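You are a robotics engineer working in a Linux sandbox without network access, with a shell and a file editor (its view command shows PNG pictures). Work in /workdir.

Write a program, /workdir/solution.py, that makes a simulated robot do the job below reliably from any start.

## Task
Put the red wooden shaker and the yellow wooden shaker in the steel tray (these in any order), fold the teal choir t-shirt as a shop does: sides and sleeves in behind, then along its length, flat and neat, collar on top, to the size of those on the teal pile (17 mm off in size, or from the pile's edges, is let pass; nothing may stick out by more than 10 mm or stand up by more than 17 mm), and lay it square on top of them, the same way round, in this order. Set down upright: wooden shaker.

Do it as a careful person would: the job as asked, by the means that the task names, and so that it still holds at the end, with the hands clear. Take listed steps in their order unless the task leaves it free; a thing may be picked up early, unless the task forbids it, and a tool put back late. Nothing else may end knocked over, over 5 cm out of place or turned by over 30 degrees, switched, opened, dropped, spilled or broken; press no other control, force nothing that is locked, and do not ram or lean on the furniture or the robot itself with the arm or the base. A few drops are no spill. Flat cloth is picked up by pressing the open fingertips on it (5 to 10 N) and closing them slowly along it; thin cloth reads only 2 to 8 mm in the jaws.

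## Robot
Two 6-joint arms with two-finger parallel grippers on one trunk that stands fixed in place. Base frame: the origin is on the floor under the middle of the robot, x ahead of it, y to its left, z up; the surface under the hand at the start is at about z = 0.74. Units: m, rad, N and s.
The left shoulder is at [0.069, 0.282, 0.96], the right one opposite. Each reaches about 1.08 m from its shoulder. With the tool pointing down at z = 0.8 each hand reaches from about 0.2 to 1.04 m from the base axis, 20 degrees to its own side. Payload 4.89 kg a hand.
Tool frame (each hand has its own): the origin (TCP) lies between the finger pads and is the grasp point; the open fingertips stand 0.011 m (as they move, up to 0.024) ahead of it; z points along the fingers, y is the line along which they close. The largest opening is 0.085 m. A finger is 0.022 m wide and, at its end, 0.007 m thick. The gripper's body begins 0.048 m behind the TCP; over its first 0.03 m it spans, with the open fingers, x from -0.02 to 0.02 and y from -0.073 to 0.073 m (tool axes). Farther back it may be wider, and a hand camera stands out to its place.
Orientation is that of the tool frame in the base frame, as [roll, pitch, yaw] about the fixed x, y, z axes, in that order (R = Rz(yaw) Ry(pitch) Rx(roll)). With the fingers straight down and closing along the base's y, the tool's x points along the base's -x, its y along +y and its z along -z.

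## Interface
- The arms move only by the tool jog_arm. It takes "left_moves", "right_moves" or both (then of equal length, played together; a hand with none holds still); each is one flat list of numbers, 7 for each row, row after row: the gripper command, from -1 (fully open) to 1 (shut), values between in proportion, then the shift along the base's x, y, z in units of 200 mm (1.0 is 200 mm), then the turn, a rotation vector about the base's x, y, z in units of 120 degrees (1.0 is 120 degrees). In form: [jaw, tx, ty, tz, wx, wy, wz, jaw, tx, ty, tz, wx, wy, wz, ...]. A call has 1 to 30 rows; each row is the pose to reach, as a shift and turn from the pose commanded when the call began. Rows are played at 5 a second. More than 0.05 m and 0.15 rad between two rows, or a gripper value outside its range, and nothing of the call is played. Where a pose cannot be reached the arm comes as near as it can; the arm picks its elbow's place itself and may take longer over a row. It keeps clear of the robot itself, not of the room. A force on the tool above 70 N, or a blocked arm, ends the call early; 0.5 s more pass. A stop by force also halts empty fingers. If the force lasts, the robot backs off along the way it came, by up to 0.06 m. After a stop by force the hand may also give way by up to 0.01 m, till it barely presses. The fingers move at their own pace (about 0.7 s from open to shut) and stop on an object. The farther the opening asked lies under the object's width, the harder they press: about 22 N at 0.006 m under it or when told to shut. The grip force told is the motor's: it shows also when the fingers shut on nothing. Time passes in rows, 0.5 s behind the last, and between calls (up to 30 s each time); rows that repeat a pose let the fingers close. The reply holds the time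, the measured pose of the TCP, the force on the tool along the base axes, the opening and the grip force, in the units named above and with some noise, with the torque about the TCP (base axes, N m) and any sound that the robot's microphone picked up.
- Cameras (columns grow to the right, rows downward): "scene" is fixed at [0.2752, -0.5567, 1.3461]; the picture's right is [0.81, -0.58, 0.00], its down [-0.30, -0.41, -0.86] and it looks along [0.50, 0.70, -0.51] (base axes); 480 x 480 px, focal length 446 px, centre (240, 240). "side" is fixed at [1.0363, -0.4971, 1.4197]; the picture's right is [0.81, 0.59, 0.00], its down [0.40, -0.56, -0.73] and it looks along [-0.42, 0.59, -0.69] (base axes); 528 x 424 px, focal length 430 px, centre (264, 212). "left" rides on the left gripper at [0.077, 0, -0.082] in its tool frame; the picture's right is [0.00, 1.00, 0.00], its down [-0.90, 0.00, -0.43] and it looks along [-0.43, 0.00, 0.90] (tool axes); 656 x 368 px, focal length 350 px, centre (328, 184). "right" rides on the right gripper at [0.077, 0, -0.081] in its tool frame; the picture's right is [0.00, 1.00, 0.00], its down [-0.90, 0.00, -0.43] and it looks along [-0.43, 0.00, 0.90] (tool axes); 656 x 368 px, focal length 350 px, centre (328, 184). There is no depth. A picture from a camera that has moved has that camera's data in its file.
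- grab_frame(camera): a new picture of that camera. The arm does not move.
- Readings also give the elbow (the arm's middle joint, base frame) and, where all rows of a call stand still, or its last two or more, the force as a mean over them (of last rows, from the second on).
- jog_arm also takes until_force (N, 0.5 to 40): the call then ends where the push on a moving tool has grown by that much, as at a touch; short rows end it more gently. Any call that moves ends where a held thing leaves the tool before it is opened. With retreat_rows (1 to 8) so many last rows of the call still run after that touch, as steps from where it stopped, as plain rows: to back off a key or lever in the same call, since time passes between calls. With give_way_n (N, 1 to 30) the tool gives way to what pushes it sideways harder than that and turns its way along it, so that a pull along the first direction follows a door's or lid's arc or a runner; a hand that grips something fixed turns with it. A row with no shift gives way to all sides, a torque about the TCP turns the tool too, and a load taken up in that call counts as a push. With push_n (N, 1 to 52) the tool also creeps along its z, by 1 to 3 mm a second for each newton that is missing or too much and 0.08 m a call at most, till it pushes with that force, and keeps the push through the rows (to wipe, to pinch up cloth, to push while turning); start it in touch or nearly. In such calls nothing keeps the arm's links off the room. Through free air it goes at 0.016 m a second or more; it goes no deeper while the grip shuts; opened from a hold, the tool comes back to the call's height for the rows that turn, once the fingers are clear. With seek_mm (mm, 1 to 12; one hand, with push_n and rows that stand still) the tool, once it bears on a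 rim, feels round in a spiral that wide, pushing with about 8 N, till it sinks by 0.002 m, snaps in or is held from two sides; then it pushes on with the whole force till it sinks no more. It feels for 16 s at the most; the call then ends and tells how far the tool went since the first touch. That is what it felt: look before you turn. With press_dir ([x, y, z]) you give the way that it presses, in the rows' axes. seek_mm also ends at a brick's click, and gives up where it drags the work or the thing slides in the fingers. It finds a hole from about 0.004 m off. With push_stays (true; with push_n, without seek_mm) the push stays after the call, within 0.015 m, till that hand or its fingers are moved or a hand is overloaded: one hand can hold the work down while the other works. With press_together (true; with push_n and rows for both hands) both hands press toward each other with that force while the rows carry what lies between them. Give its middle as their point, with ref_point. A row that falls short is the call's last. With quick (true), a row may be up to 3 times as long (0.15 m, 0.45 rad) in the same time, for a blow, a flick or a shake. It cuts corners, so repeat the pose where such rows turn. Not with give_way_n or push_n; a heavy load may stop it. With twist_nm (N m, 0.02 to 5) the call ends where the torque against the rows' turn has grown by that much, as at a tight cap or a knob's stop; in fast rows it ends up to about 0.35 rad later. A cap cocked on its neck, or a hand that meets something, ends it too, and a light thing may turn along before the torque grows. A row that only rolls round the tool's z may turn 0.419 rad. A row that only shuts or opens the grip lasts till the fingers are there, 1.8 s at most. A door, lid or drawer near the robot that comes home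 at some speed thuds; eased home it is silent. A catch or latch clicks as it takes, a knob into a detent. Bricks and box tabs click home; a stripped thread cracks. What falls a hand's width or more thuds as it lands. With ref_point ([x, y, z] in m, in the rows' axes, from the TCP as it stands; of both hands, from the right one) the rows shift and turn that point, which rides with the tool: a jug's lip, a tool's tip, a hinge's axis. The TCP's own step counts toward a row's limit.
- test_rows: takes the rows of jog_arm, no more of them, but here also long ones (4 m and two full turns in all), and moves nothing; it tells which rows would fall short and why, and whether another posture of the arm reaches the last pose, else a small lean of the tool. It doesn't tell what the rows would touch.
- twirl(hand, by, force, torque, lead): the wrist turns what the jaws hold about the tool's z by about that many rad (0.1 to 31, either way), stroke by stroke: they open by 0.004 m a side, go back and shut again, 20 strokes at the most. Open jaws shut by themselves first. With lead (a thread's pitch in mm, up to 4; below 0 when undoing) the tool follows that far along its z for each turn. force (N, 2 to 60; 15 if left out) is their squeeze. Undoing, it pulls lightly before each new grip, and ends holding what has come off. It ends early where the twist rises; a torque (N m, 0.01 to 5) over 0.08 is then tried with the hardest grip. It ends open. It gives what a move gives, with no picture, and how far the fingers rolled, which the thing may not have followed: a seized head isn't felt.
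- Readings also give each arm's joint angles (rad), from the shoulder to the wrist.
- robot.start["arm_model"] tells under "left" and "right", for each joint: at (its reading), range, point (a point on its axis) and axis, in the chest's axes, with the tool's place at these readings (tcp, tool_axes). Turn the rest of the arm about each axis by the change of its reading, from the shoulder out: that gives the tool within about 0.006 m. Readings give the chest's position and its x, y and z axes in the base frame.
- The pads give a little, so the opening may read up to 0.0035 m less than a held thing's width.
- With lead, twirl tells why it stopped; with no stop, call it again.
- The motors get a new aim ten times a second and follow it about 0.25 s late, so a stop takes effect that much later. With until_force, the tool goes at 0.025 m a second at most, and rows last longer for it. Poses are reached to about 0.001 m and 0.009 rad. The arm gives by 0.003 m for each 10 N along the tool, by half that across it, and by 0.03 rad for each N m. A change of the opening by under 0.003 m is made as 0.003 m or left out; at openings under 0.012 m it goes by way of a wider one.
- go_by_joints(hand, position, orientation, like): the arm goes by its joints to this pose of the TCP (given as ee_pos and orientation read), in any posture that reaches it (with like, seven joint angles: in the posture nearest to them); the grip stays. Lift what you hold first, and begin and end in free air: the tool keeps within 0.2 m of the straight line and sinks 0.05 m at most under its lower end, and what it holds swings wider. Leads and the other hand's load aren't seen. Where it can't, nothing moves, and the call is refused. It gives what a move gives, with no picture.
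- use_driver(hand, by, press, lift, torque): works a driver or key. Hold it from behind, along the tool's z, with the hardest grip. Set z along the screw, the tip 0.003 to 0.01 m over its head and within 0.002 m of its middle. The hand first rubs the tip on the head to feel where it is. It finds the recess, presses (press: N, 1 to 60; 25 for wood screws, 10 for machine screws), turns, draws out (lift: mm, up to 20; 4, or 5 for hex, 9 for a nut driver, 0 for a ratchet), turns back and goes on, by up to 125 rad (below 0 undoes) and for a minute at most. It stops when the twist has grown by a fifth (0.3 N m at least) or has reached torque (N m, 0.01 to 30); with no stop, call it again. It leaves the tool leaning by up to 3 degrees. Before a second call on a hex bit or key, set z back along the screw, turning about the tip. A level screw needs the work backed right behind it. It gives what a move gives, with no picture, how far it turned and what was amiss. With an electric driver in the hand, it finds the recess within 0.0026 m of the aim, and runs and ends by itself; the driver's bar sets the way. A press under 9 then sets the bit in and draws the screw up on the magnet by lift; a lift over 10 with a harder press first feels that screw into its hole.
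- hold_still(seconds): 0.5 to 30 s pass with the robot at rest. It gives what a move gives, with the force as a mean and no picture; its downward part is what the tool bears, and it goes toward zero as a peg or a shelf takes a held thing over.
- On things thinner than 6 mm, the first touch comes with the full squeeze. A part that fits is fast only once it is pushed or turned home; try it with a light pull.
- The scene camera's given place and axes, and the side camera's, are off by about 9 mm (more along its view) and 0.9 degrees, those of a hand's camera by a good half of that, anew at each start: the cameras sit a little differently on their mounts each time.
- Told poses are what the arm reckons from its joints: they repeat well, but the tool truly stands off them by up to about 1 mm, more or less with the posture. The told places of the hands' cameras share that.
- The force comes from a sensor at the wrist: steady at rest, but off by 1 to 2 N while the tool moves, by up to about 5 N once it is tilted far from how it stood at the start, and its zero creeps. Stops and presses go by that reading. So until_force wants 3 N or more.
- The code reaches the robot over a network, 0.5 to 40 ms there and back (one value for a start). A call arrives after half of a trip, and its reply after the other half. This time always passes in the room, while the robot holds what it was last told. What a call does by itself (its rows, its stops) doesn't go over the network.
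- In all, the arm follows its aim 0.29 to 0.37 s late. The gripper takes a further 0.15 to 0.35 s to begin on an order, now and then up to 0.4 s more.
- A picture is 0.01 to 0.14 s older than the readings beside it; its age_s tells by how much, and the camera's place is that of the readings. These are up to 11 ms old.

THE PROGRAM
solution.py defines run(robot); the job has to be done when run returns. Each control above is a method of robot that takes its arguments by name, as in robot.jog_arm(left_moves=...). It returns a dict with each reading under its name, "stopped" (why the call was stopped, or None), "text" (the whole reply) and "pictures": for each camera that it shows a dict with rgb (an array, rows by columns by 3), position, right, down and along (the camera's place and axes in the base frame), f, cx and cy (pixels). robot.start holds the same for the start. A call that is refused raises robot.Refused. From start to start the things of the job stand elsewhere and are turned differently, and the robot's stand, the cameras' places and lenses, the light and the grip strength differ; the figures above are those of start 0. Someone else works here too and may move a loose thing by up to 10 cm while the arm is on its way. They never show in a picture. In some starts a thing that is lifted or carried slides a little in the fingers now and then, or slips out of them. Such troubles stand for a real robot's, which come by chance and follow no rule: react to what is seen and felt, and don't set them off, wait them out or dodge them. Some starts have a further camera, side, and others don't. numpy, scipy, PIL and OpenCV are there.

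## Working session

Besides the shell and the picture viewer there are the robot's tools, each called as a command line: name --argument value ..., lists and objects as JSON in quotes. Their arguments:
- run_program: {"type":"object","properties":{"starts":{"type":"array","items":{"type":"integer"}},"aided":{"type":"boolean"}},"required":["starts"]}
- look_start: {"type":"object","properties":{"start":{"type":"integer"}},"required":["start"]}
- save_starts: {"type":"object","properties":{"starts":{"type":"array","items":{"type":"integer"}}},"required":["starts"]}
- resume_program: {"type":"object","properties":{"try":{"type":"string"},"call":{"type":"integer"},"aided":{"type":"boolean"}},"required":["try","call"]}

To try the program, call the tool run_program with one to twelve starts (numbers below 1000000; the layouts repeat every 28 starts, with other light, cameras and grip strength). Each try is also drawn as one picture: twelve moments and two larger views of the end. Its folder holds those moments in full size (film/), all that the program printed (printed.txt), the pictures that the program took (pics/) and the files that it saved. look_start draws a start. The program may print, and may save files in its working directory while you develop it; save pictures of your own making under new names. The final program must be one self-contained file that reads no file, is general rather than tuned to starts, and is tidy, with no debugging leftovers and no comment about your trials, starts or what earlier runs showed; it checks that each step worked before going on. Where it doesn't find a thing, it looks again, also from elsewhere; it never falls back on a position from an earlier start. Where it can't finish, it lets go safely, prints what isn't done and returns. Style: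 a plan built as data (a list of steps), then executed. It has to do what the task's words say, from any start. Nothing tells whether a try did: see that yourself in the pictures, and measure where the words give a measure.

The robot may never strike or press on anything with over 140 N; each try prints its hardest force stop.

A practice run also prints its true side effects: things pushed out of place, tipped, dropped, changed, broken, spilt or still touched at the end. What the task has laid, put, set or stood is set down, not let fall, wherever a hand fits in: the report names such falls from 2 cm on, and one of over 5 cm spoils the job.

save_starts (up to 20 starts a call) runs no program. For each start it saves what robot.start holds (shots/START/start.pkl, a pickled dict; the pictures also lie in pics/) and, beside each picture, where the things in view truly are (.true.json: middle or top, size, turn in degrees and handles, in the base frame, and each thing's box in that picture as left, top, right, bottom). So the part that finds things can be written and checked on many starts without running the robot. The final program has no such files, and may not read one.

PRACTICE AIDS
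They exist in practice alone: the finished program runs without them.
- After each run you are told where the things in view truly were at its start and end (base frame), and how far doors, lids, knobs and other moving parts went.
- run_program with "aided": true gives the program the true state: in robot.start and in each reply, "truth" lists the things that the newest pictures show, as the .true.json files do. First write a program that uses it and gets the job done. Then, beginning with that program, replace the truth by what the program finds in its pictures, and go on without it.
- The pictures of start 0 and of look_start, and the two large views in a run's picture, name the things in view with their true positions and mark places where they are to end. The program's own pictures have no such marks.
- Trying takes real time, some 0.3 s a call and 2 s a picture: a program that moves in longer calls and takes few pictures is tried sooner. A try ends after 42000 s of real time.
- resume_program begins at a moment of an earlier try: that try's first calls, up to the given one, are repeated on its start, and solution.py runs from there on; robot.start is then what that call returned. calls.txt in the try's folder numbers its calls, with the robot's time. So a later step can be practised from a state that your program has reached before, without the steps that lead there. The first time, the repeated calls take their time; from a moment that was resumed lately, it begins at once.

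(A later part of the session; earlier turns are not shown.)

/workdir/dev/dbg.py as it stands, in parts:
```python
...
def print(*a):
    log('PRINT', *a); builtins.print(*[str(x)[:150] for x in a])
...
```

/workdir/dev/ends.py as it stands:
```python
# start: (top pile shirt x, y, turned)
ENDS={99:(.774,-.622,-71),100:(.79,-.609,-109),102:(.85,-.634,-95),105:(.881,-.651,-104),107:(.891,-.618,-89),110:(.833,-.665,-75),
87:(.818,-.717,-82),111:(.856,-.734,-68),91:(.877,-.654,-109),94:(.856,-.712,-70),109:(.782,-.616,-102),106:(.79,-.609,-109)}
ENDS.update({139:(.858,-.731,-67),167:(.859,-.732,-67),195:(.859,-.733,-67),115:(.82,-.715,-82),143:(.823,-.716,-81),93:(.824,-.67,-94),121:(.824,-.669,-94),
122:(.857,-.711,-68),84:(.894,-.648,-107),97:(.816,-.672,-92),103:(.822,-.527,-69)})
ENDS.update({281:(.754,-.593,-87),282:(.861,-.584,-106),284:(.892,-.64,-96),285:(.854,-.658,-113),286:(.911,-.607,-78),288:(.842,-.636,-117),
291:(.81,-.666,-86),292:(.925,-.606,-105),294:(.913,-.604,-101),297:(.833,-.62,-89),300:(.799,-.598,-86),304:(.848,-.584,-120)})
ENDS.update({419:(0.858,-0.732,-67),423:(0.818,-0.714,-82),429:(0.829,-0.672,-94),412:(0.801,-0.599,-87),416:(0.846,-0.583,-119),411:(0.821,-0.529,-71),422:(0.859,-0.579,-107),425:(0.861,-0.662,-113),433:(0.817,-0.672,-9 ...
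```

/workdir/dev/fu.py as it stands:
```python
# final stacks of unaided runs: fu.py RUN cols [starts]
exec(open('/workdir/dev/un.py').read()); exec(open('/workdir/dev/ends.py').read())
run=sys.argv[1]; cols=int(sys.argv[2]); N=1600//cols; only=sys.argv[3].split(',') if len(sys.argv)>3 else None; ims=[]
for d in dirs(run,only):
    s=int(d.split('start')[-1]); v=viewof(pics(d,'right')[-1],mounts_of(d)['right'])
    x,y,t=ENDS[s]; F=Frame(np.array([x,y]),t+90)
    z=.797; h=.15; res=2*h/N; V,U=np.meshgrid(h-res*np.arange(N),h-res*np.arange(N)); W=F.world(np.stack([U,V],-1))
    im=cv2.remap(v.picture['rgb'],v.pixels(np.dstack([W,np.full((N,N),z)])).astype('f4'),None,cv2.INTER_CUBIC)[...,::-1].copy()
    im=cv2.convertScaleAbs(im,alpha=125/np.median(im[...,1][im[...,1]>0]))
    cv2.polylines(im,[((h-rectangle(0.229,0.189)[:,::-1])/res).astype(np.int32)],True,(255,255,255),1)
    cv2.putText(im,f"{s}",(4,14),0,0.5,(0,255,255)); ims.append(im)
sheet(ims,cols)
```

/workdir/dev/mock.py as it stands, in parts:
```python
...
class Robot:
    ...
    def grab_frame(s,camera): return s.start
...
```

```bash
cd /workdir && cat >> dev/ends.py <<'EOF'
ENDS.update({504:(0.894,-0.644,-107),505:(0.753,-0.594,-87),508:(0.897,-0.641,-95),510:(0.903,-0.607,-79),511:(0.875,-0.653,-109),512:(0.839,-0.635,-118),514:(0.854,-0.715,-69),516:(0.923,-0.606,-105),518:(0.912,-0.602,-102),519:(0.777,-0.621,-73),522:(0.845,-0.634,-96),527:(0.889,-0.616,-89)})
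EOF
python dev/fu.py 041 4 && cp dev/m.png dev/m1.png; python dev/t60.py 041
```

```text
504 [183. 183. 187. 186. 183. 185. 187.]
505 [173. 174. 175. 177. 177. 179. 185.]
508 [181. 185. 187. 186. 181. 184. 186.]
510 [174. 183. 188. 188. 183. 187. 189.]
511 [184. 184. 182. 184. 182. 181. 182.]
512 [182. 183. 184. 185. 180. 181. 183.]
514 [179. 180. 181. 182. 181. 180. 179.]
516 [180. 183. 185. 185. 181. 184. 187.]
518 [176. 177. 181. 184. 181. 182. 187.]
519 [171. 175. 179. 182. 181. 181. 185.]
522 [180. 183. 183. 184. 180. 182. 185.]
527 [175. 178. 182. 182. 176. 177. 172.]
mean [178.2 180.5 182.7 183.7 180.7 181.9 184. ] sd [4.1 3.5 3.4 2.6 1.9 2.5 4.4]
```

View /workdir/dev/m1.png

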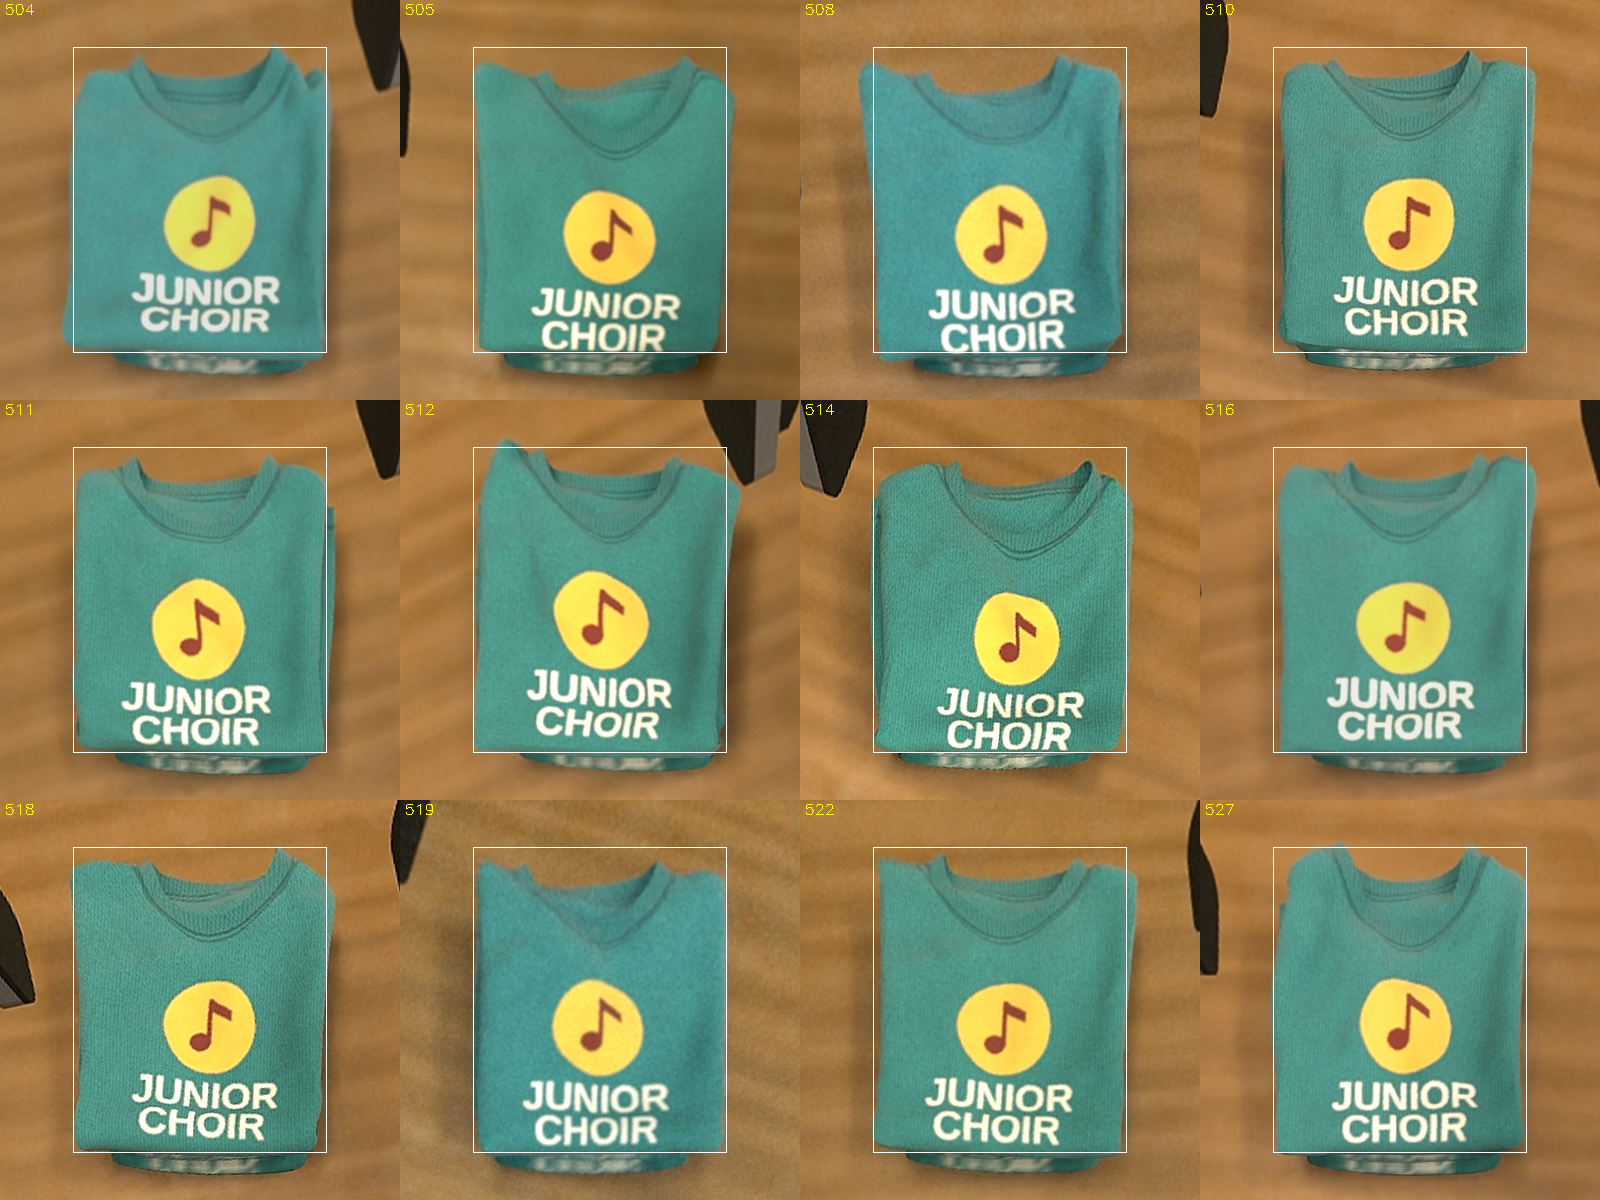

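View /workdir/dev/m.png

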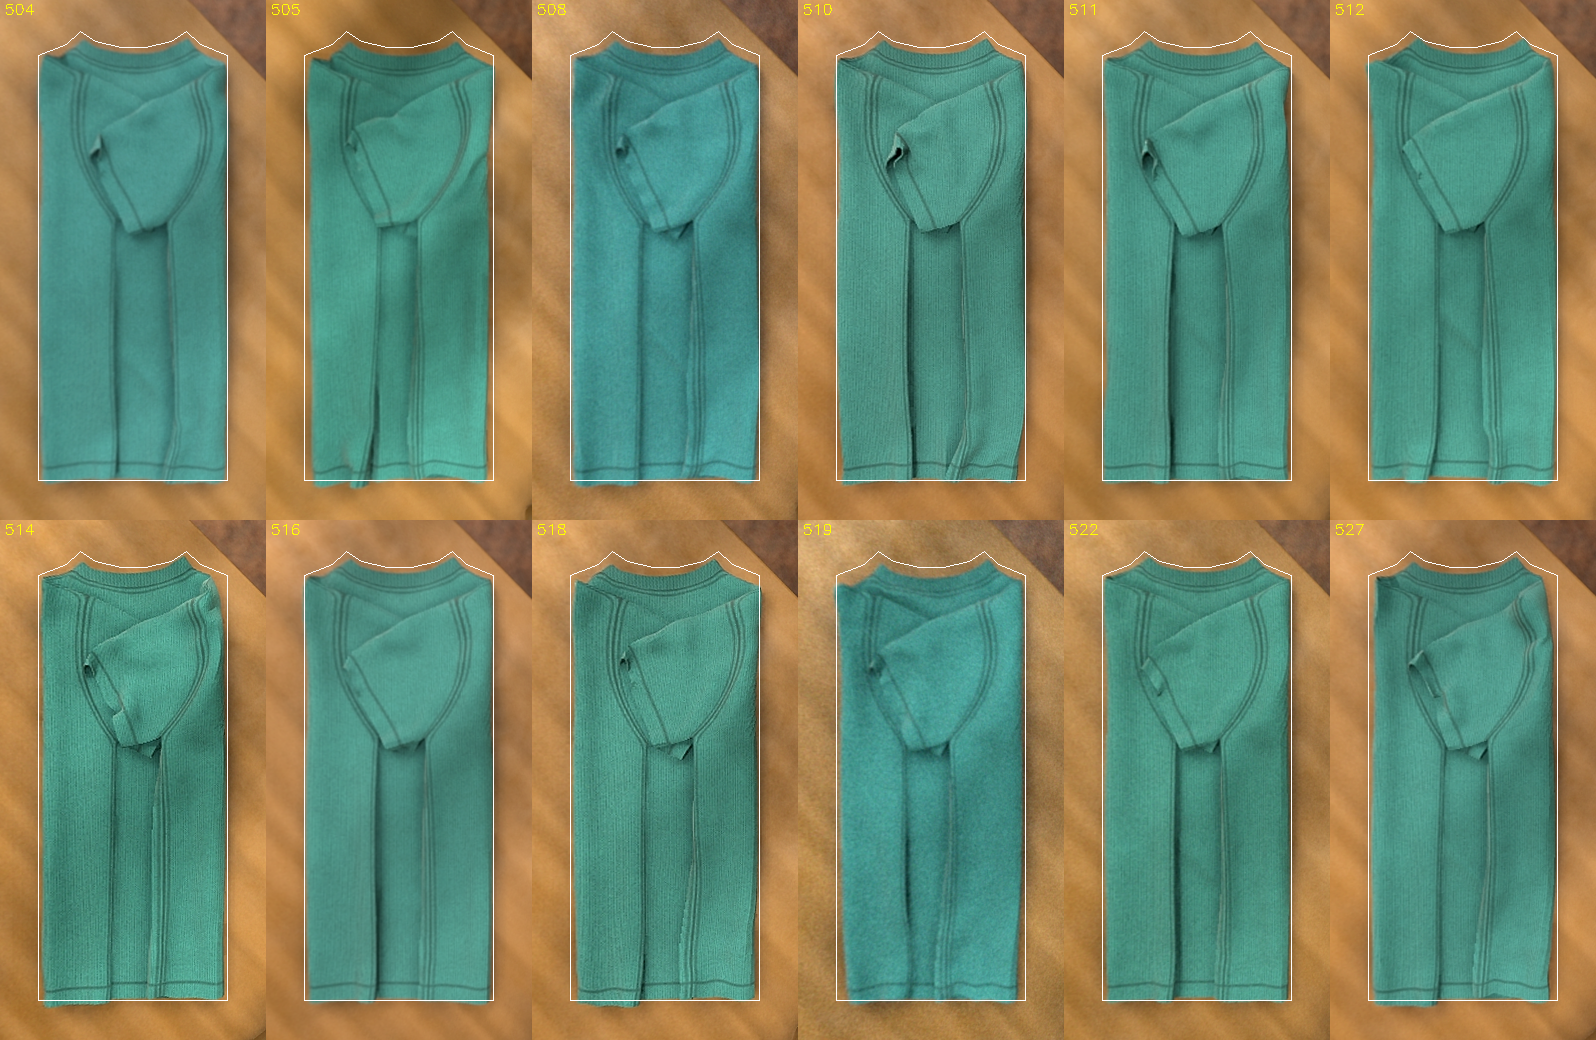

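```bash
cd /workdir; for s in 514 512 519 527 505; do tail -n 1 runs/041_start$s/calls.txt; done; cat dev/hm.py | head -40; grep -h -i "choir t-shirt" runs/029_start56/log.txt | tail -2 | cut -c1-700
cat > solution.py <<'EOF'
def run(robot):
    for thing in robot.grab_frame(camera='right')['truth']:
        print(thing)
EOF
```

```text
188 333.1 s grab_frame
161 293.7 s grab_frame
153 281.2 s grab_frame
159 292.6 s grab_frame
154 283.2 s grab_frame
# height maps by plane sweep: hm.py RUN by group(-1) starts z0
exec(open('/workdir/dev/load.py').read())
def heights(V,F,h,N,zs,win=9):
    res=2*h/N; W,U=np.meshgrid(h-res*np.arange(N),h-res*np.arange(N)); P=F.world(np.stack([U,W],-1))
    G=[]
    for v in V:
        g=np.log(v.picture['rgb'].astype('f4')[...,:2].sum(2)+10); g=cv2.GaussianBlur(g,(0,0),0.7); G.append(g)
    C=[]
    for z in zs:
        Q=np.dstack([P,np.full((N,N),z)]); I=[v.sample(g,Q) for v,g in zip(V,G)]; M=[v.sample(v.clear,Q)>0 for v in V]
        I=[i-cv2.GaussianBlur(i,(0,0),3) for i in I]; I=[i/np.sqrt(cv2.GaussianBlur(i*i,(0,0),win/2)+1e-5) for i in I]
        num=sum(cv2.GaussianBlur(I[a]*I[b]*(M[a]&M[b]),(0,0),win/2) for a in range(len(V)) for b in range(a))
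        C.append(num/(len(V)*(len(V)-1)/2))
    C=np.array(C); H=cv2.medianBlur(zs[C.argmax(0)].astype('f4'),5)
    return H,C.max(0),P
if __name__=='__main__':
    run,by,grp,starts=sys.argv[1:5]; z0=float(sys.argv[5]); n=int(sys.argv[6]) if len(sys.argv)>6 else 3; ims=[]
    for s in starts.split(','):
        L=[(v,r) for _,v,r in views(f'{run}_start{s}',by) if f'start{s}/' in r['file']]; g=int(grp)%(len(L)//n); L=L[g*n:g*n+n]
        t=tr(L[0][1],'teal choir t-shirt')[0]; F=Frame(np.array(t['centre'][:2]),azimuth(np.array(t['neck'][:2])-t['centre'][:2]))
        H,S,P=heights([v for v,_ in L],F,0.14,200,np.arange(z0-0.004,z0+0.06,0.001))
        im=cv2.applyColorMap(np.clip((H-z0)/0.05*255,0,255).astype('u1'),cv2.COLORMAP_TURBO); 
        rgb=L[0][0].sample(L[0][0].picture['rgb'],np.dstack([P,np.where(S>0.25,H,z0+0.02)]))[...,::-1]; teal=(rgb[...,1].astype(int)>rgb[...,2])|(rgb[...,2]>1.5*np.median(rgb[...,1]))
        im[S<0.2]=0; im=cv2.resize(np.vstack([im,cv2.convertScaleAbs(rgb,alpha=1.3)]),None,fx=1.33,fy=1.33)
        cv2.putText(im,f"{s} top {1000*(t['top_z']-z0):.0f} med {1000*(np.median(H[50:150,50:150])-z0):.0f}",(4,14),0,0.5,(255,255,255)); ims.append(im)
    bar=cv2.applyColorMap(np.tile(np.linspace(0,255,ims[0].shape[1]*min(6,len(ims))).astype('u1'),(16,1)),cv2.COLORMAP_TURBO)
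    for k in range(0,50,5): cv2.putText(bar,str(k),(int(k/50*bar.shape[1]),13),0,0.45,(255,255,255))
    while len(ims)>6 and len(ims)%6: ims.append(np.zeros_like(ims[0]))
    cv2.imwrite('/workdir/dev/m.png',np.vstack([np.hstack(ims[i:i+6]) for i in range(0,len(ims),6)]+[bar]))
```

resume_program --try "041_start514" --call 188 --aided true

```text
start 514: the program ran to its end; ended at 333 s after 1 calls; force stops 0; side effects: none; picture: runs/042_start514/film.png
truly, at the start (base frame, m): wooden shaker middle [0.809, -0.069, 0.77], turned -83.0 degrees; choir tray top [0.877, 0.063, 0.744], turned -97.0 degrees; wooden shaker middle [0.661, 0.166, 0.77], turned -97.0 degrees; teal choir t-shirt middle [0.862, -0.261, 0.742], its own corners (two of the hem, then the upper outer ends) [[0.628, -0.098, 0.742], [0.633, -0.431, 0.742], [0.981, -0.512, 0.743], [0.972, -0.007, 0.743]], the middle of its top edge [1.065, -0.258, 0.742], 100% lying open; steel tray middle [0.877, 0.063, 0.755], turned -97.0 degrees
truly, at the end (base frame, m): wooden shaker middle [0.895, 0.034, 0.774], turned -56.0 degrees; choir tray top [0.877, 0.063, 0.744], turned -97.0 degrees; wooden shaker middle [0.853, 0.09, 0.774], turned -83.0 degrees; teal choir t-shirt middle [0.84, -0.717, 0.794], its own corners (two of the hem, then the upper outer ends) [[0.91, -0.656, 0.795], [0.938, -0.706, 0.791], [0.859, -0.66, 0.807], [0.827, -0.674, 0.791]], the middle of its top edge [0.947, -0.694, 0.784], 28% lying open; steel tray middle [0.877, 0.063, 0.755], turned -97.0 degrees; folded teal t-shirt middle [0.854, -0.715, 0.771], turned -69.0 degrees; folded teal t-shirt middle [0.856, -0.721, 0.75], turned -69.0 degrees
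{'name': 'wooden shaker', 'centre': [0.895, 0.034, 0.774], 'size': [0.042, 0.042, 0.06], 'yaw': -56.0, 'tilt': 0, 'foot_top_z': [0.744, 0.804]}
{'name': 'choir tray', 'top': [0.877, 0.063, 0.744], 'size': [0.142, 0.122], 'yaw': -97.0}
{'name': 'wooden shaker', 'centre': [0.853, 0.09, 0.774], 'size': [0.042, 0.042, 0.06], 'yaw': -83.0, 'tilt': 0, 'foot_top_z': [0.744, 0.804]}
{'name': 'teal choir t-shirt', 'centre': [0.84, -0.717, 0.794], 'corners': [[0.779, -0.834, 0.803], [0.969, -0.775, 0.788], [0.895, -0.596, 0.783], [0.723, -0.663, 0.791]], 'top_z': 0.815, 'own_corners': [[0.91, -0.656, 0.795], [0.938, -0.706, 0.791], [0.859, -0.66, 0.807], [0.827, -0.674, 0.791]], 'lies_open': 0.28, 'neck': [0.947, -0.694, 0.784]}
{'name': 'steel tray', 'centre': [0.877, 0.063, 0.755], 'size': [0.15, 0.13, 0.03], 'yaw': -97.0, 'tilt': 0, 'foot_top_z': [0.74, 0.77]}
{'name': 'folded teal t-shirt', 'centre': [0.854, -0.715, 0.771], 'size': [0.189, 0.229, 0.021], 'yaw': -69.0, 'tilt': 0, 'foot_top_z': [0.761, 0.782]}
{'name': 'folded teal t-shirt', 'centre': [0.856, -0.721, 0.75], 'size': [0.189, 0.229, 0.021], 'yaw': -69.0, 'tilt': 0, 'foot_top_z': [0.738, 0.762]}
```

resume_program --try "041_start512" --call 161 --aided true

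```text
start 512: the program ran to its end; ended at 294 s after 1 calls; force stops 0; side effects: none; picture: runs/043_start512/film.png
truly, at the start (base frame, m): wooden shaker middle [0.691, 0.031, 0.77], turned -102.0 degrees; choir tray top [0.856, 0.115, 0.744], turned -111.0 degrees; wooden shaker middle [0.708, 0.236, 0.77], turned -60.0 degrees; teal choir t-shirt middle [0.878, -0.203, 0.742], its own corners (two of the hem, then the upper outer ends) [[0.648, -0.034, 0.742], [0.645, -0.367, 0.742], [0.99, -0.457, 0.743], [0.995, 0.048, 0.743]], the middle of its top edge [1.081, -0.206, 0.742], 100% lying open; steel tray middle [0.856, 0.115, 0.755], turned -111.0 degrees; folded teal t-shirt middle [0.842, -0.643, 0.771], turned -118.0 degrees; folded teal t-shirt middle [0.84, -0.634, 0.75], turned -120.0 degrees
truly, at the end (base frame, m): wooden shaker middle [0.87, 0.082, 0.774], turned -93.0 degrees; choir tray top [0.856, 0.115, 0.744], turned -111.0 degrees; wooden shaker middle [0.84, 0.147, 0.774], turned -65.0 degrees; teal choir t-shirt middle [0.828, -0.631, 0.794], its own corners (two of the hem, then the upper outer ends) [[0.917, -0.635, 0.792], [0.88, -0.685, 0.788], [0.899, -0.627, 0.806], [0.836, -0.608, 0.787]], the middle of its top edge [0.93, -0.686, 0.783], 29% lying open; steel tray middle [0.856, 0.115, 0.755], turned -111.0 degrees; folded teal t-shirt middle [0.839, -0.635, 0.771], turned -118.0 degrees; folded teal t-shirt middle [0.834, -0.631, 0.75], turned -120.0 degrees
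{'name': 'wooden shaker', 'centre': [0.87, 0.082, 0.774], 'size': [0.042, 0.042, 0.06], 'yaw': -93.0, 'tilt': 0, 'foot_top_z': [0.744, 0.804]}
{'name': 'choir tray', 'top': [0.856, 0.115, 0.744], 'size': [0.142, 0.122], 'yaw': -111.0}
{'name': 'wooden shaker', 'centre': [0.84, 0.147, 0.774], 'size': [0.042, 0.042, 0.06], 'yaw': -65.0, 'tilt': 0, 'foot_top_z': [0.744, 0.804]}
{'name': 'teal choir t-shirt', 'centre': [0.828, -0.631, 0.794], 'corners': [[0.87, -0.769, 0.789], [0.965, -0.614, 0.793], [0.784, -0.501, 0.797], [0.698, -0.655, 0.794]], 'top_z': 0.815, 'own_corners': [[0.917, -0.635, 0.792], [0.88, -0.685, 0.788], [0.899, -0.627, 0.806], [0.836, -0.608, 0.787]], 'lies_open': 0.29, 'neck': [0.93, -0.686, 0.783]}
{'name': 'steel tray', 'centre': [0.856, 0.115, 0.755], 'size': [0.15, 0.13, 0.03], 'yaw': -111.0, 'tilt': 0, 'foot_top_z': [0.74, 0.77]}
{'name': 'folded teal t-shirt', 'centre': [0.839, -0.635, 0.771], 'size': [0.189, 0.229, 0.021], 'yaw': -118.0, 'tilt': 0, 'foot_top_z': [0.761, 0.782]}
{'name': 'folded teal t-shirt', 'centre': [0.834, -0.631, 0.75], 'size': [0.189, 0.229, 0.021], 'yaw': -120.0, 'tilt': 0, 'foot_top_z': [0.738, 0.762]}
```

```bash
cd /workdir; cat > solution.py <<'EOF'
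def run(robot):
    for thing in robot.grab_frame(camera='right')['truth']:
        if 'top_z' in thing:
            print(thing['top_z'], thing['corners'])
EOF
for s in 504 505 508 510 511 516 518 519 522 527; do echo $s $(tail -n 1 runs/041_start$s/calls.txt); done
```

```text
504 159 283.4 s grab_frame
505 154 283.2 s grab_frame
508 159 282.1 s grab_frame
510 159 296.0 s grab_frame
511 159 296.5 s grab_frame
516 159 306.7 s grab_frame
518 182 325.8 s grab_frame
519 153 281.2 s grab_frame
522 159 301.3 s grab_frame
527 159 292.6 s grab_frame
```

resume_program --try "041_start519" --call 153 --aided true

```text
start 519: the program ran to its end; ended at 281 s after 1 calls; force stops 0; side effects: none; picture: runs/044_start519/film.png
truly, at the start (base frame, m): wooden shaker middle [0.801, 0.065, 0.77], turned -71.0 degrees; choir tray top [0.822, 0.191, 0.744], turned -90.0 degrees; wooden shaker middle [0.654, 0.152, 0.77], turned -21.0 degrees; teal choir t-shirt middle [0.866, -0.23, 0.742], its own corners (two of the hem, then the upper outer ends) [[0.635, -0.064, 0.742], [0.634, -0.397, 0.742], [0.981, -0.483, 0.743], [0.981, 0.022, 0.743]], the middle of its top edge [1.069, -0.23, 0.742], 100% lying open; steel tray middle [0.822, 0.191, 0.755], turned -90.0 degrees; folded teal t-shirt middle [0.782, -0.627, 0.771], turned -69.0 degrees; folded teal t-shirt middle [0.779, -0.623, 0.75], turned -71.0 degrees
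truly, at the end (base frame, m): wooden shaker middle [0.846, 0.214, 0.774], turned -16.0 degrees; choir tray top [0.822, 0.191, 0.744], turned -90.0 degrees; wooden shaker middle [0.794, 0.164, 0.774], turned 3.0 degrees; teal choir t-shirt middle [0.763, -0.622, 0.793], its own corners (two of the hem, then the upper outer ends) [[0.834, -0.579, 0.792], [0.848, -0.618, 0.789], [0.799, -0.572, 0.806], [0.747, -0.584, 0.791]], the middle of its top edge [0.868, -0.585, 0.783], 28% lying open; steel tray middle [0.822, 0.191, 0.755], turned -90.0 degrees; folded teal t-shirt middle [0.777, -0.621, 0.771], turned -73.0 degrees; folded teal t-shirt middle [0.776, -0.621, 0.75], turned -73.0 degrees
0.814 [[0.695, -0.74, 0.799], [0.893, -0.686, 0.791], [0.843, -0.509, 0.805], [0.643, -0.572, 0.792]]
```

resume_program --try "041_start527" --call 159 --aided true

```text
start 527: the program ran to its end; ended at 293 s after 1 calls; force stops 0; side effects: none; picture: runs/045_start527/film.png
truly, at the start (base frame, m): wooden shaker middle [0.637, 0.1, 0.77], turned -90.0 degrees; choir tray top [0.91, 0.18, 0.744], turned -96.0 degrees; wooden shaker middle [0.725, 0.06, 0.77], turned -104.0 degrees; teal choir t-shirt middle [0.833, -0.222, 0.742], its own corners (two of the hem, then the upper outer ends) [[0.602, -0.055, 0.742], [0.601, -0.388, 0.742], [0.947, -0.475, 0.743], [0.949, 0.029, 0.743]], the middle of its top edge [1.036, -0.223, 0.742], 100% lying open; steel tray middle [0.91, 0.18, 0.755], turned -96.0 degrees
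truly, at the end (base frame, m): wooden shaker middle [0.882, 0.156, 0.774], turned -66.0 degrees; choir tray top [0.91, 0.18, 0.744], turned -96.0 degrees; wooden shaker middle [0.936, 0.202, 0.774], turned -80.0 degrees; teal choir t-shirt middle [0.875, -0.613, 0.795], its own corners (two of the hem, then the upper outer ends) [[0.957, -0.59, 0.79], [0.962, -0.637, 0.79], [0.921, -0.561, 0.804], [0.863, -0.6, 0.794]], the middle of its top edge [0.991, -0.618, 0.783], 28% lying open; steel tray middle [0.91, 0.18, 0.755], turned -96.0 degrees; folded teal t-shirt middle [0.889, -0.616, 0.771], turned -89.0 degrees; folded teal t-shirt middle [0.889, -0.62, 0.75], turned -90.0 degrees
0.822 [[0.779, -0.703, 0.801], [0.984, -0.708, 0.791], [0.963, -0.524, 0.794], [0.775, -0.527, 0.802]]
```

resume_program --try "041_start505" --call 154 --aided true

```text
start 505: the program ran to its end; ended at 283 s after 1 calls; force stops 0; side effects: none; picture: runs/046_start505/film.png
truly, at the start (base frame, m): wooden shaker middle [0.69, 0.114, 0.77], turned 63.0 degrees; choir tray top [0.882, 0.179, 0.744], turned -120.0 degrees; wooden shaker middle [0.701, 0.212, 0.77], turned -56.0 degrees; teal choir t-shirt middle [0.867, -0.204, 0.742], its own corners (two of the hem, then the upper outer ends) [[0.639, -0.033, 0.742], [0.632, -0.366, 0.742], [0.977, -0.459, 0.743], [0.986, 0.045, 0.743]], the middle of its top edge [1.07, -0.208, 0.742], 100% lying open; folded teal t-shirt middle [0.758, -0.6, 0.771], turned -85.0 degrees; folded teal t-shirt middle [0.759, -0.593, 0.75], turned -87.0 degrees
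truly, at the end (base frame, m): wooden shaker middle [0.847, 0.167, 0.774], turned 59.0 degrees; choir tray top [0.882, 0.179, 0.744], turned -120.0 degrees; wooden shaker middle [0.915, 0.189, 0.774], turned -52.0 degrees; teal choir t-shirt middle [0.742, -0.592, 0.793], its own corners (two of the hem, then the upper outer ends) [[0.829, -0.562, 0.791], [0.837, -0.611, 0.796], [0.78, -0.544, 0.803], [0.743, -0.537, 0.79]], the middle of its top edge [0.848, -0.599, 0.788], 27% lying open; steel tray middle [0.882, 0.179, 0.755], turned -120.0 degrees; folded teal t-shirt middle [0.753, -0.594, 0.771], turned -87.0 degrees; folded teal t-shirt middle [0.755, -0.594, 0.75], turned -88.0 degrees
0.815 [[0.647, -0.684, 0.796], [0.843, -0.691, 0.79], [0.839, -0.497, 0.805], [0.642, -0.507, 0.79]]
```

resume_program --try "041_start504" --call 159 --aided true

```text
start 504: the program ran to its end; ended at 283 s after 1 calls; force stops 0; side effects: none; picture: runs/047_start504/film.png
truly, at the start (base frame, m): wooden shaker middle [0.662, 0.059, 0.77], turned -112.0 degrees; choir tray top [0.825, 0.125, 0.744], turned -78.0 degrees; wooden shaker middle [0.667, 0.221, 0.77], turned -91.0 degrees; teal choir t-shirt middle [0.882, -0.23, 0.742], its own corners (two of the hem, then the upper outer ends) [[0.65, -0.064, 0.742], [0.651, -0.397, 0.742], [0.997, -0.482, 0.743], [0.996, 0.023, 0.743]], the middle of its top edge [1.085, -0.23, 0.742], 100% lying open; steel tray middle [0.825, 0.125, 0.755], turned -78.0 degrees
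truly, at the end (base frame, m): wooden shaker middle [0.853, 0.103, 0.774], turned -69.0 degrees; choir tray top [0.825, 0.125, 0.744], turned -78.0 degrees; wooden shaker middle [0.793, 0.141, 0.774], turned -63.0 degrees; teal choir t-shirt middle [0.879, -0.641, 0.793], its own corners (two of the hem, then the upper outer ends) [[0.961, -0.62, 0.792], [0.939, -0.684, 0.789], [0.948, -0.611, 0.8], [0.909, -0.682, 0.79]], the middle of its top edge [0.992, -0.678, 0.783], 29% lying open; steel tray middle [0.825, 0.125, 0.755], turned -78.0 degrees; folded teal t-shirt middle [0.894, -0.644, 0.771], turned -107.0 degrees; folded teal t-shirt middle [0.889, -0.647, 0.75], turned -109.0 degrees
0.814 [[0.963, -0.76, 0.787], [1.001, -0.584, 0.784], [0.817, -0.521, 0.793], [0.755, -0.698, 0.802]]
```

resume_program --try "041_start508" --call 159 --aided true

```text
start 508: the program ran to its end; ended at 282 s after 1 calls; force stops 0; side effects: none; picture: runs/048_start508/film.png
truly, at the start (base frame, m): wooden shaker middle [0.711, 0.088, 0.77], turned -154.0 degrees; choir tray top [0.861, 0.188, 0.744], turned -104.0 degrees; wooden shaker middle [0.719, 0.255, 0.77], turned -54.0 degrees; teal choir t-shirt middle [0.893, -0.209, 0.742], its own corners (two of the hem, then the upper outer ends) [[0.668, -0.033, 0.742], [0.655, -0.366, 0.742], [0.997, -0.465, 0.743], [1.018, 0.039, 0.743]], the middle of its top edge [1.096, -0.217, 0.742], 100% lying open; steel tray middle [0.861, 0.188, 0.755], turned -104.0 degrees
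truly, at the end (base frame, m): wooden shaker middle [0.828, 0.167, 0.774], turned -140.0 degrees; choir tray top [0.861, 0.188, 0.744], turned -104.0 degrees; wooden shaker middle [0.889, 0.205, 0.774], turned -54.0 degrees; teal choir t-shirt middle [0.885, -0.636, 0.793], its own corners (two of the hem, then the upper outer ends) [[0.975, -0.611, 0.796], [0.974, -0.672, 0.789], [0.926, -0.585, 0.797], [0.922, -0.652, 0.786]], the middle of its top edge [0.992, -0.645, 0.783], 27% lying open; steel tray middle [0.861, 0.188, 0.755], turned -104.0 degrees; folded teal t-shirt middle [0.897, -0.641, 0.771], turned -95.0 degrees; folded teal t-shirt middle [0.895, -0.649, 0.75], turned -96.0 degrees
0.813 [[0.979, -0.739, 0.795], [0.989, -0.549, 0.804], [0.79, -0.54, 0.794], [0.785, -0.717, 0.79]]
```

resume_program --try "041_start510" --call 159 --aided true

```text
start 510: the program ran to its end; ended at 296 s after 1 calls; force stops 0; side effects: none; picture: runs/049_start510/film.png
truly, at the start (base frame, m): wooden shaker middle [0.727, 0.045, 0.77], turned -112.0 degrees; choir tray top [0.865, 0.194, 0.744], turned -76.0 degrees; wooden shaker middle [0.701, 0.197, 0.77], turned -55.0 degrees; teal choir t-shirt middle [0.862, -0.162, 0.742], its own corners (two of the hem, then the upper outer ends) [[0.625, -0.004, 0.742], [0.637, -0.337, 0.742], [0.986, -0.41, 0.743], [0.968, 0.094, 0.743]], the middle of its top edge [1.065, -0.155, 0.742], 100% lying open; steel tray middle [0.865, 0.194, 0.755], turned -76.0 degrees
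truly, at the end (base frame, m): wooden shaker middle [0.846, 0.164, 0.774], turned -67.0 degrees; choir tray top [0.865, 0.194, 0.744], turned -76.0 degrees; wooden shaker middle [0.884, 0.225, 0.774], turned -22.0 degrees; teal choir t-shirt middle [0.893, -0.614, 0.793], its own corners (two of the hem, then the upper outer ends) [[0.973, -0.564, 0.793], [0.97, -0.622, 0.788], [0.931, -0.556, 0.799], [0.945, -0.642, 0.791]], the middle of its top edge [1.004, -0.59, 0.783], 28% lying open; steel tray middle [0.865, 0.194, 0.755], turned -76.0 degrees; folded teal t-shirt middle [0.903, -0.607, 0.771], turned -79.0 degrees; folded teal t-shirt middle [0.905, -0.607, 0.75], turned -78.0 degrees
0.812 [[0.809, -0.719, 0.796], [1.019, -0.687, 0.795], [0.979, -0.509, 0.794], [0.782, -0.543, 0.796]]
```

resume_program --try "041_start511" --call 159 --aided true

```text
start 511: the program ran to its end; ended at 297 s after 1 calls; force stops 0; side effects: none; picture: runs/050_start511/film.png
truly, at the start (base frame, m): wooden shaker middle [0.7, 0.102, 0.77], turned -71.0 degrees; choir tray top [0.861, 0.131, 0.744], turned -83.0 degrees; wooden shaker middle [0.697, 0.204, 0.77], turned -92.0 degrees; teal choir t-shirt middle [0.858, -0.208, 0.742], its own corners (two of the hem, then the upper outer ends) [[0.622, -0.049, 0.742], [0.631, -0.381, 0.742], [0.98, -0.457, 0.743], [0.965, 0.047, 0.743]], the middle of its top edge [1.061, -0.202, 0.742], 100% lying open; steel tray middle [0.861, 0.131, 0.755], turned -83.0 degrees
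truly, at the end (base frame, m): wooden shaker middle [0.888, 0.108, 0.774], turned -37.0 degrees; choir tray top [0.861, 0.131, 0.744], turned -83.0 degrees; wooden shaker middle [0.832, 0.152, 0.774], turned -66.0 degrees; teal choir t-shirt middle [0.862, -0.651, 0.793], its own corners (two of the hem, then the upper outer ends) [[0.954, -0.653, 0.792], [0.932, -0.706, 0.789], [0.923, -0.618, 0.796], [0.867, -0.663, 0.786]], the middle of its top edge [0.969, -0.687, 0.783], 29% lying open; steel tray middle [0.861, 0.131, 0.755], turned -83.0 degrees; folded teal t-shirt middle [0.875, -0.653, 0.771], turned -109.0 degrees; folded teal t-shirt middle [0.871, -0.654, 0.75], turned -111.0 degrees
0.816 [[0.931, -0.769, 0.79], [0.99, -0.597, 0.794], [0.802, -0.533, 0.787], [0.737, -0.705, 0.8]]
```

resume_program --try "041_start516" --call 159 --aided true

```text
start 516: the program ran to its end; ended at 307 s after 1 calls; force stops 0; side effects: none; picture: runs/051_start516/film.png
truly, at the start (base frame, m): wooden shaker middle [0.643, 0.035, 0.77], turned -109.0 degrees; choir tray top [0.886, 0.217, 0.744], turned -65.0 degrees; wooden shaker middle [0.744, 0.194, 0.77], turned -94.0 degrees; teal choir t-shirt middle [0.873, -0.171, 0.742], its own corners (two of the hem, then the upper outer ends) [[0.637, -0.012, 0.742], [0.647, -0.344, 0.742], [0.995, -0.42, 0.743], [0.98, 0.084, 0.743]], the middle of its top edge [1.076, -0.165, 0.742], 100% lying open; steel tray middle [0.886, 0.217, 0.755], turned -65.0 degrees
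truly, at the end (base frame, m): wooden shaker middle [0.873, 0.182, 0.774], turned -49.0 degrees; choir tray top [0.886, 0.217, 0.744], turned -65.0 degrees; wooden shaker middle [0.897, 0.249, 0.774], turned -50.0 degrees; teal choir t-shirt middle [0.911, -0.607, 0.792], its own corners (two of the hem, then the upper outer ends) [[0.996, -0.599, 0.791], [0.976, -0.647, 0.792], [0.971, -0.571, 0.795], [0.948, -0.666, 0.793]], the middle of its top edge [1.019, -0.641, 0.783], 28% lying open; steel tray middle [0.886, 0.217, 0.755], turned -65.0 degrees; folded teal t-shirt middle [0.923, -0.606, 0.771], turned -105.0 degrees; folded teal t-shirt middle [0.921, -0.611, 0.75], turned -107.0 degrees
0.81 [[0.991, -0.726, 0.801], [1.038, -0.55, 0.792], [0.838, -0.49, 0.795], [0.793, -0.668, 0.791]]
```

resume_program --try "041_start518" --call 182 --aided true

```text
start 518: the program ran to its end; ended at 326 s after 1 calls; force stops 0; side effects: none; picture: runs/052_start518/film.png
truly, at the start (base frame, m): wooden shaker middle [0.729, 0.029, 0.77], turned -92.0 degrees; choir tray top [0.916, 0.179, 0.744], turned -64.0 degrees; wooden shaker middle [0.653, 0.165, 0.77], turned -116.0 degrees; teal choir t-shirt middle [0.883, -0.214, 0.742], its own corners (two of the hem, then the upper outer ends) [[0.65, -0.05, 0.742], [0.653, -0.383, 0.742], [1.0, -0.465, 0.743], [0.995, 0.039, 0.743]], the middle of its top edge [1.086, -0.212, 0.742], 100% lying open; steel tray middle [0.916, 0.179, 0.755], turned -64.0 degrees
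truly, at the end (base frame, m): wooden shaker middle [0.948, 0.167, 0.774], turned -36.0 degrees; choir tray top [0.916, 0.179, 0.744], turned -64.0 degrees; wooden shaker middle [0.88, 0.188, 0.774], turned -108.0 degrees; teal choir t-shirt middle [0.902, -0.6, 0.793], its own corners (two of the hem, then the upper outer ends) [[0.98, -0.591, 0.79], [0.974, -0.642, 0.795], [0.956, -0.558, 0.795], [0.952, -0.647, 0.794]], the middle of its top edge [1.006, -0.635, 0.783], 28% lying open; steel tray middle [0.916, 0.179, 0.755], turned -64.0 degrees; folded teal t-shirt middle [0.912, -0.602, 0.771], turned -102.0 degrees; folded teal t-shirt middle [0.909, -0.61, 0.75], turned -103.0 degrees
0.815 [[0.979, -0.719, 0.783], [1.022, -0.539, 0.802], [0.824, -0.489, 0.795], [0.785, -0.663, 0.801]]
```

resume_program --try "041_start522" --call 159 --aided true

```text
start 522: the program ran to its end; ended at 301 s after 1 calls; force stops 0; side effects: none; picture: runs/053_start522/film.png
truly, at the start (base frame, m): wooden shaker middle [0.644, 0.085, 0.77], turned -106.0 degrees; choir tray top [0.875, 0.169, 0.744], turned -75.0 degrees; wooden shaker middle [0.638, 0.194, 0.77], turned -85.0 degrees; teal choir t-shirt middle [0.836, -0.219, 0.742], its own corners (two of the hem, then the upper outer ends) [[0.609, -0.045, 0.742], [0.6, -0.378, 0.742], [0.944, -0.474, 0.743], [0.958, 0.03, 0.743]], the middle of its top edge [1.039, -0.224, 0.742], 100% lying open
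truly, at the end (base frame, m): wooden shaker middle [0.855, 0.137, 0.774], turned -60.0 degrees; choir tray top [0.875, 0.169, 0.744], turned -75.0 degrees; wooden shaker middle [0.892, 0.199, 0.774], turned -49.0 degrees; teal choir t-shirt middle [0.832, -0.637, 0.792], its own corners (two of the hem, then the upper outer ends) [[0.923, -0.62, 0.792], [0.91, -0.667, 0.791], [0.884, -0.592, 0.795], [0.869, -0.681, 0.79]], the middle of its top edge [0.944, -0.652, 0.783], 28% lying open; steel tray middle [0.875, 0.169, 0.755], turned -75.0 degrees; folded teal t-shirt middle [0.845, -0.634, 0.771], turned -96.0 degrees; folded teal t-shirt middle [0.843, -0.642, 0.75], turned -98.0 degrees
0.811 [[0.926, -0.745, 0.796], [0.951, -0.558, 0.804], [0.749, -0.533, 0.802], [0.723, -0.714, 0.797]]
```

```bash
cd /workdir && cp dev/solution_041.py solution.py && cmp solution.py runs/041_start527/solution.py && echo restored
```

```text
restored
```

```bash
cd /workdir; cmp solution.py dev/solution_041.py && echo same; cat dev/k6.py; cat dev/dbg.py | head -60; ls runs/029_start56; grep -n -i "top" runs/029_start56/log.txt | tail -12 | cut -c1-260
```

```text
same

ORDER = [56, 57, 58, 59, 60, 61, 65, 67, 69, 75, 80, 82]
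K = ORDER.index(START) if START in ORDER else 0
TUNE.update(bias3=(0.02, 0.04)[K % 2], arc3=(0.11, 0.125)[K // 2 % 2], rise3=(0.005, 0.009, 0.013)[K // 4])
log(TUNE)
_fh = find_hem
def find_hem(arms, frame):
    r = _fh(arms, frame); log('     hem', frame.local(r.origin)); return r
_shown('find_stack')

def look_at_top(job):
    arms, pile = job.arms, job.pile
    for yaw in pile.frame.heading + np.array([0, 70, -70]):
        arms.move({'right': [vantage(pile.middle - 0.04 * unit(yaw), 0.38, yaw)]})
        arms.look('right')

def press_test(job):
    arms, frame = job.arms, job.pile.frame
    for u, v, turn in ((0.016, 0, 0), (0.1, -0.075, 90), (0.14, -0.075, 90)):
        yaw = frame.heading + turn
        g = Grip(frame.world([u, v]), yaw, WIDE_OPEN, 0.042 + 0.015)
        approach(arms, {'right': g}, (0.06, 0.005))
        arms.shift(['right'], up(-0.035), until_force=15)
        arms.shift(['right'], up(0.06))
    arms.move({'right': [vantage(job.pile.middle - (0.04, 0), 0.38)]})
    arms.look('right')

PLAN.insert(-1, Step('dev look', look_at_top, lambda job: True))
if K % 3 == 0: PLAN.append(Step('dev press', press_test, lambda job: True))


# ---- development logging
import builtins, time, os, sys, traceback
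T0 = time.time(); CALLS = [0]; TRUTH = [[]]; LAST = {}
def log(*a):
    with open('log.txt', 'a') as f: builtins.print(*a, file=f)
def print(*a):
    log('PRINT', *a); builtins.print(*[str(x)[:150] for x in a])
def truth(name='teal choir t-shirt'):
    return [t for t in TRUTH[0] if t['name'] == name]
def caller():
    names = [f.name for f in traceback.extract_stack()[:-2] if f.name not in ('move', '<genexpr>', '<lambda>', 'grip', 'shift', '_play', 'carry_out', 'run', '<module>')]
    return '/'.join(names[-2:])
_p = Arms._play
def _play(self, tracks, options):
    try:
        return _p(self, tracks, options)
    finally:
        CALLS[0] += 1; r = self.reading
        log(f"[{CALLS[0]}] {caller()} t={r['clock']:.1f} real={time.time()-T0:.0f}", *[f"{h[0]}: {self.state(h)[:3].round(3)} y={self.state(h)[3]:.0f} l={norm(self.state(h)[4:6]):.0f} w={r[h+'_width']} F={r[h+'_contact_force']}" for h in tracks], (r['stopped'] or '')[:90],
            *[l for l in r['text'].split('\n') if 'reach' in l or 'meet' in l or 'sound' in l or 'heard' in l])
Arms._play = _play
def _look(self, hand):
    r = self.robot.grab_frame(camera=hand); CALLS[0] += 1
    TRUTH[0] = r.get('truth') or []
    log(f"[{CALLS[0]}] LOOK {hand} {caller()}")
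    for t in TRUTH[0]:
        if t['name'] == 'teal choir t-shirt': d = (t['own_corners'], t['neck'], t['top_z'])
        elif t['name'] in ('wooden shaker', 'steel tray', 'folded teal t-shirt'): d = (t['centre'], t['yaw'], t['tilt'])
        else: continue
        if d not in LAST.setdefault(t['name'], []): log('     T', t['name'][:12], *d); LAST[t['name']].append(d)
    with open('views.txt', 'a') as f: builtins.print(__import__('json').dumps(dict(n=CALLS[0], hand=hand, by=caller(), pose=[x.tolist() for x in self.pose(hand)], w=self.width(hand), mount=self.mounts[hand].tolist(), truth=TRUTH[0])), file=f)
    return View(r['pictures'][hand], self.pose(hand), self.width(hand), self.mounts[hand])
Arms.look = _look
def traced(name):
    f = globals()[name]
    def g(*a, **k):
        r = f(*a, **k); log('     ', name, [x for x in a if isinstance(x, str)], '->', str(r).replace('\n', ' ')[:200]); return r
    globals()[name] = g
np.set_printoptions(precision=4, suppress=True)
for n in ('find_tray', 'find_table_edge'): traced(n)

START = int(os.getcwd().split('start')[-1]) if 'start' in os.getcwd() else -1
def _shown(name):
    f = globals()[name]
    def g(*a, **k):
        r = f(*a, **k)
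        try: size = np.round(r.size(), 3) if r and r.stage >= STRIP else ''
        except Trouble: size = '?'
        log('     ', name, r and (r.stage, r.frame.origin, round(r.frame.heading, 1), 'cover', round(r.cover, 2), size)); return r
    globals()[name] = g
_shown('find_shirt'); _shown('find_pile')
calls.txt
film
film.png
log.txt
pics
printed.txt
solution.py
views.txt
58:[40] move_shaker/set_down t=59.4 real=115 l: [0.792 0.143 0.758] y=12 l=0 w=0.0408 F=[-0.8, 0.0, 1.4] stopped in row 2 (left hand): the force on the tool changed by as much as was asked; the c
106:[79] turn_strip/slide t=148.7 real=1919 l: [ 0.801 -0.061  0.747] y=-17 l=14 w=0.0188 F=[-0.7, 0.5, 2.0] stopped in row 1 (left hand): the force on the tool changed by as much as was asked; the c
107:[80] turn_strip/slide t=151.0 real=2016 r: [ 0.842 -0.352  0.733] y=88 l=0 w=0.0853 F=[-0.6, 0.5, 2.8] stopped in row 1 (right hand): the force on the tool changed by as much as was asked; the 
138:[103] slide_packet/slide t=199.3 real=3508 r: [ 0.846 -0.206  0.738] y=34 l=0 w=0.0853 F=[-0.4, 0.0, 2.5] stopped in row 1 (right hand): the force on the tool changed by as much as was asked; the 
161:[119] slide_packet/slide t=231.1 real=3829 r: [ 0.923 -0.141  0.738] y=16 l=0 w=0.0853 F=[-0.4, 0.0, 2.7] stopped in row 1 (right hand): the force on the tool changed by as much as was asked; the 
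200:[146] _run_code/look_at_top t=282.6 real=5329 r: [ 0.762 -0.601  1.015] y=-18 l=0 w=0.0853 F=[0.0, -0.4, 0.4] 
201:[147] LOOK right _run_code/look_at_top
202:[148] _run_code/look_at_top t=286.3 real=5339 r: [ 0.805 -0.747  1.014] y=51 l=0 w=0.0853 F=[-0.1, 0.3, 0.1] 
203:[149] LOOK right _run_code/look_at_top
204:[150] _run_code/look_at_top t=290.9 real=5350 r: [ 0.885 -0.509  1.014] y=-88 l=0 w=0.0853 F=[0.1, 0.2, 0.4] 
205:[151] LOOK right _run_code/look_at_top
214:[159] _run_code/press_test t=304.4 real=5467 r: [ 0.801 -0.613  0.777] y=-19 l=0 w=0.0856 F=[-1.4, 0.1, 5.2] stopped in row 1 (right hand): the force on the tool changed by as much as was asked; the 
```

```bash
cd /workdir && for d in runs/029_start*; do echo $(basename $d) $(grep -c press_test $d/log.txt) $(grep "T teal choir" $d/log.txt | awk '{printf "%s ", $NF}'); done; python dev/hm.py 029 _run_code/look_at_top 0 56,57,58,59,60,61,65,67,69,75,80,82 0.782 3 2>&1 | tail -3
```

```text
029_start56 11 0.748 0.758 0.765 0.761 0.855 0.777 0.774 0.774 0.812 0.812 0.812
029_start57 0 0.75 0.759 0.763 0.763 0.853 0.773 0.774 0.774 0.813 0.813
029_start58 0 0.748 0.759 0.764 0.763 0.868 0.776 0.774 0.775 0.814 0.814
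029_start59 11 0.749 0.763 0.764 0.764 0.869 0.869 0.774 0.772 0.771 0.81 0.81 0.809
029_start60 0 0.749 0.761 0.765 0.766 0.856 0.856 0.777 0.775 0.775 0.811 0.811
029_start61 0 0.748 0.748 0.758 0.772 0.77 0.857 0.778 0.772 0.773 0.814 0.814
029_start65 11 0.748 0.763 0.767 0.767 0.871 0.779 0.775 0.775 0.813 0.813 0.813
029_start67 0 0.748 0.762 0.765 0.762 0.871 0.777 0.777 0.777 0.812 0.812
029_start69 0 0.748 0.764 0.764 0.764 0.855 0.776 0.773 0.811 0.811
029_start75 11 0.748 0.762 0.766 0.765 0.859 0.778 0.773 0.811 0.811 0.811
029_start80 0 0.748 0.76 0.765 0.765 0.872 0.872 0.775 0.775 0.775 0.812 0.812
029_start82 0 0.749
    L=[(v,r) for _,v,r in views(f'{run}_start{s}',by) if f'start{s}/' in r['file']]; g=int(grp)%(len(L)//n); L=L[g*n:g*n+n]
                                                                                       ~~~~~~~~^^~~~~~~~~~~
ZeroDivisionError: integer modulo by zero
```

View /workdir/dev/m.png

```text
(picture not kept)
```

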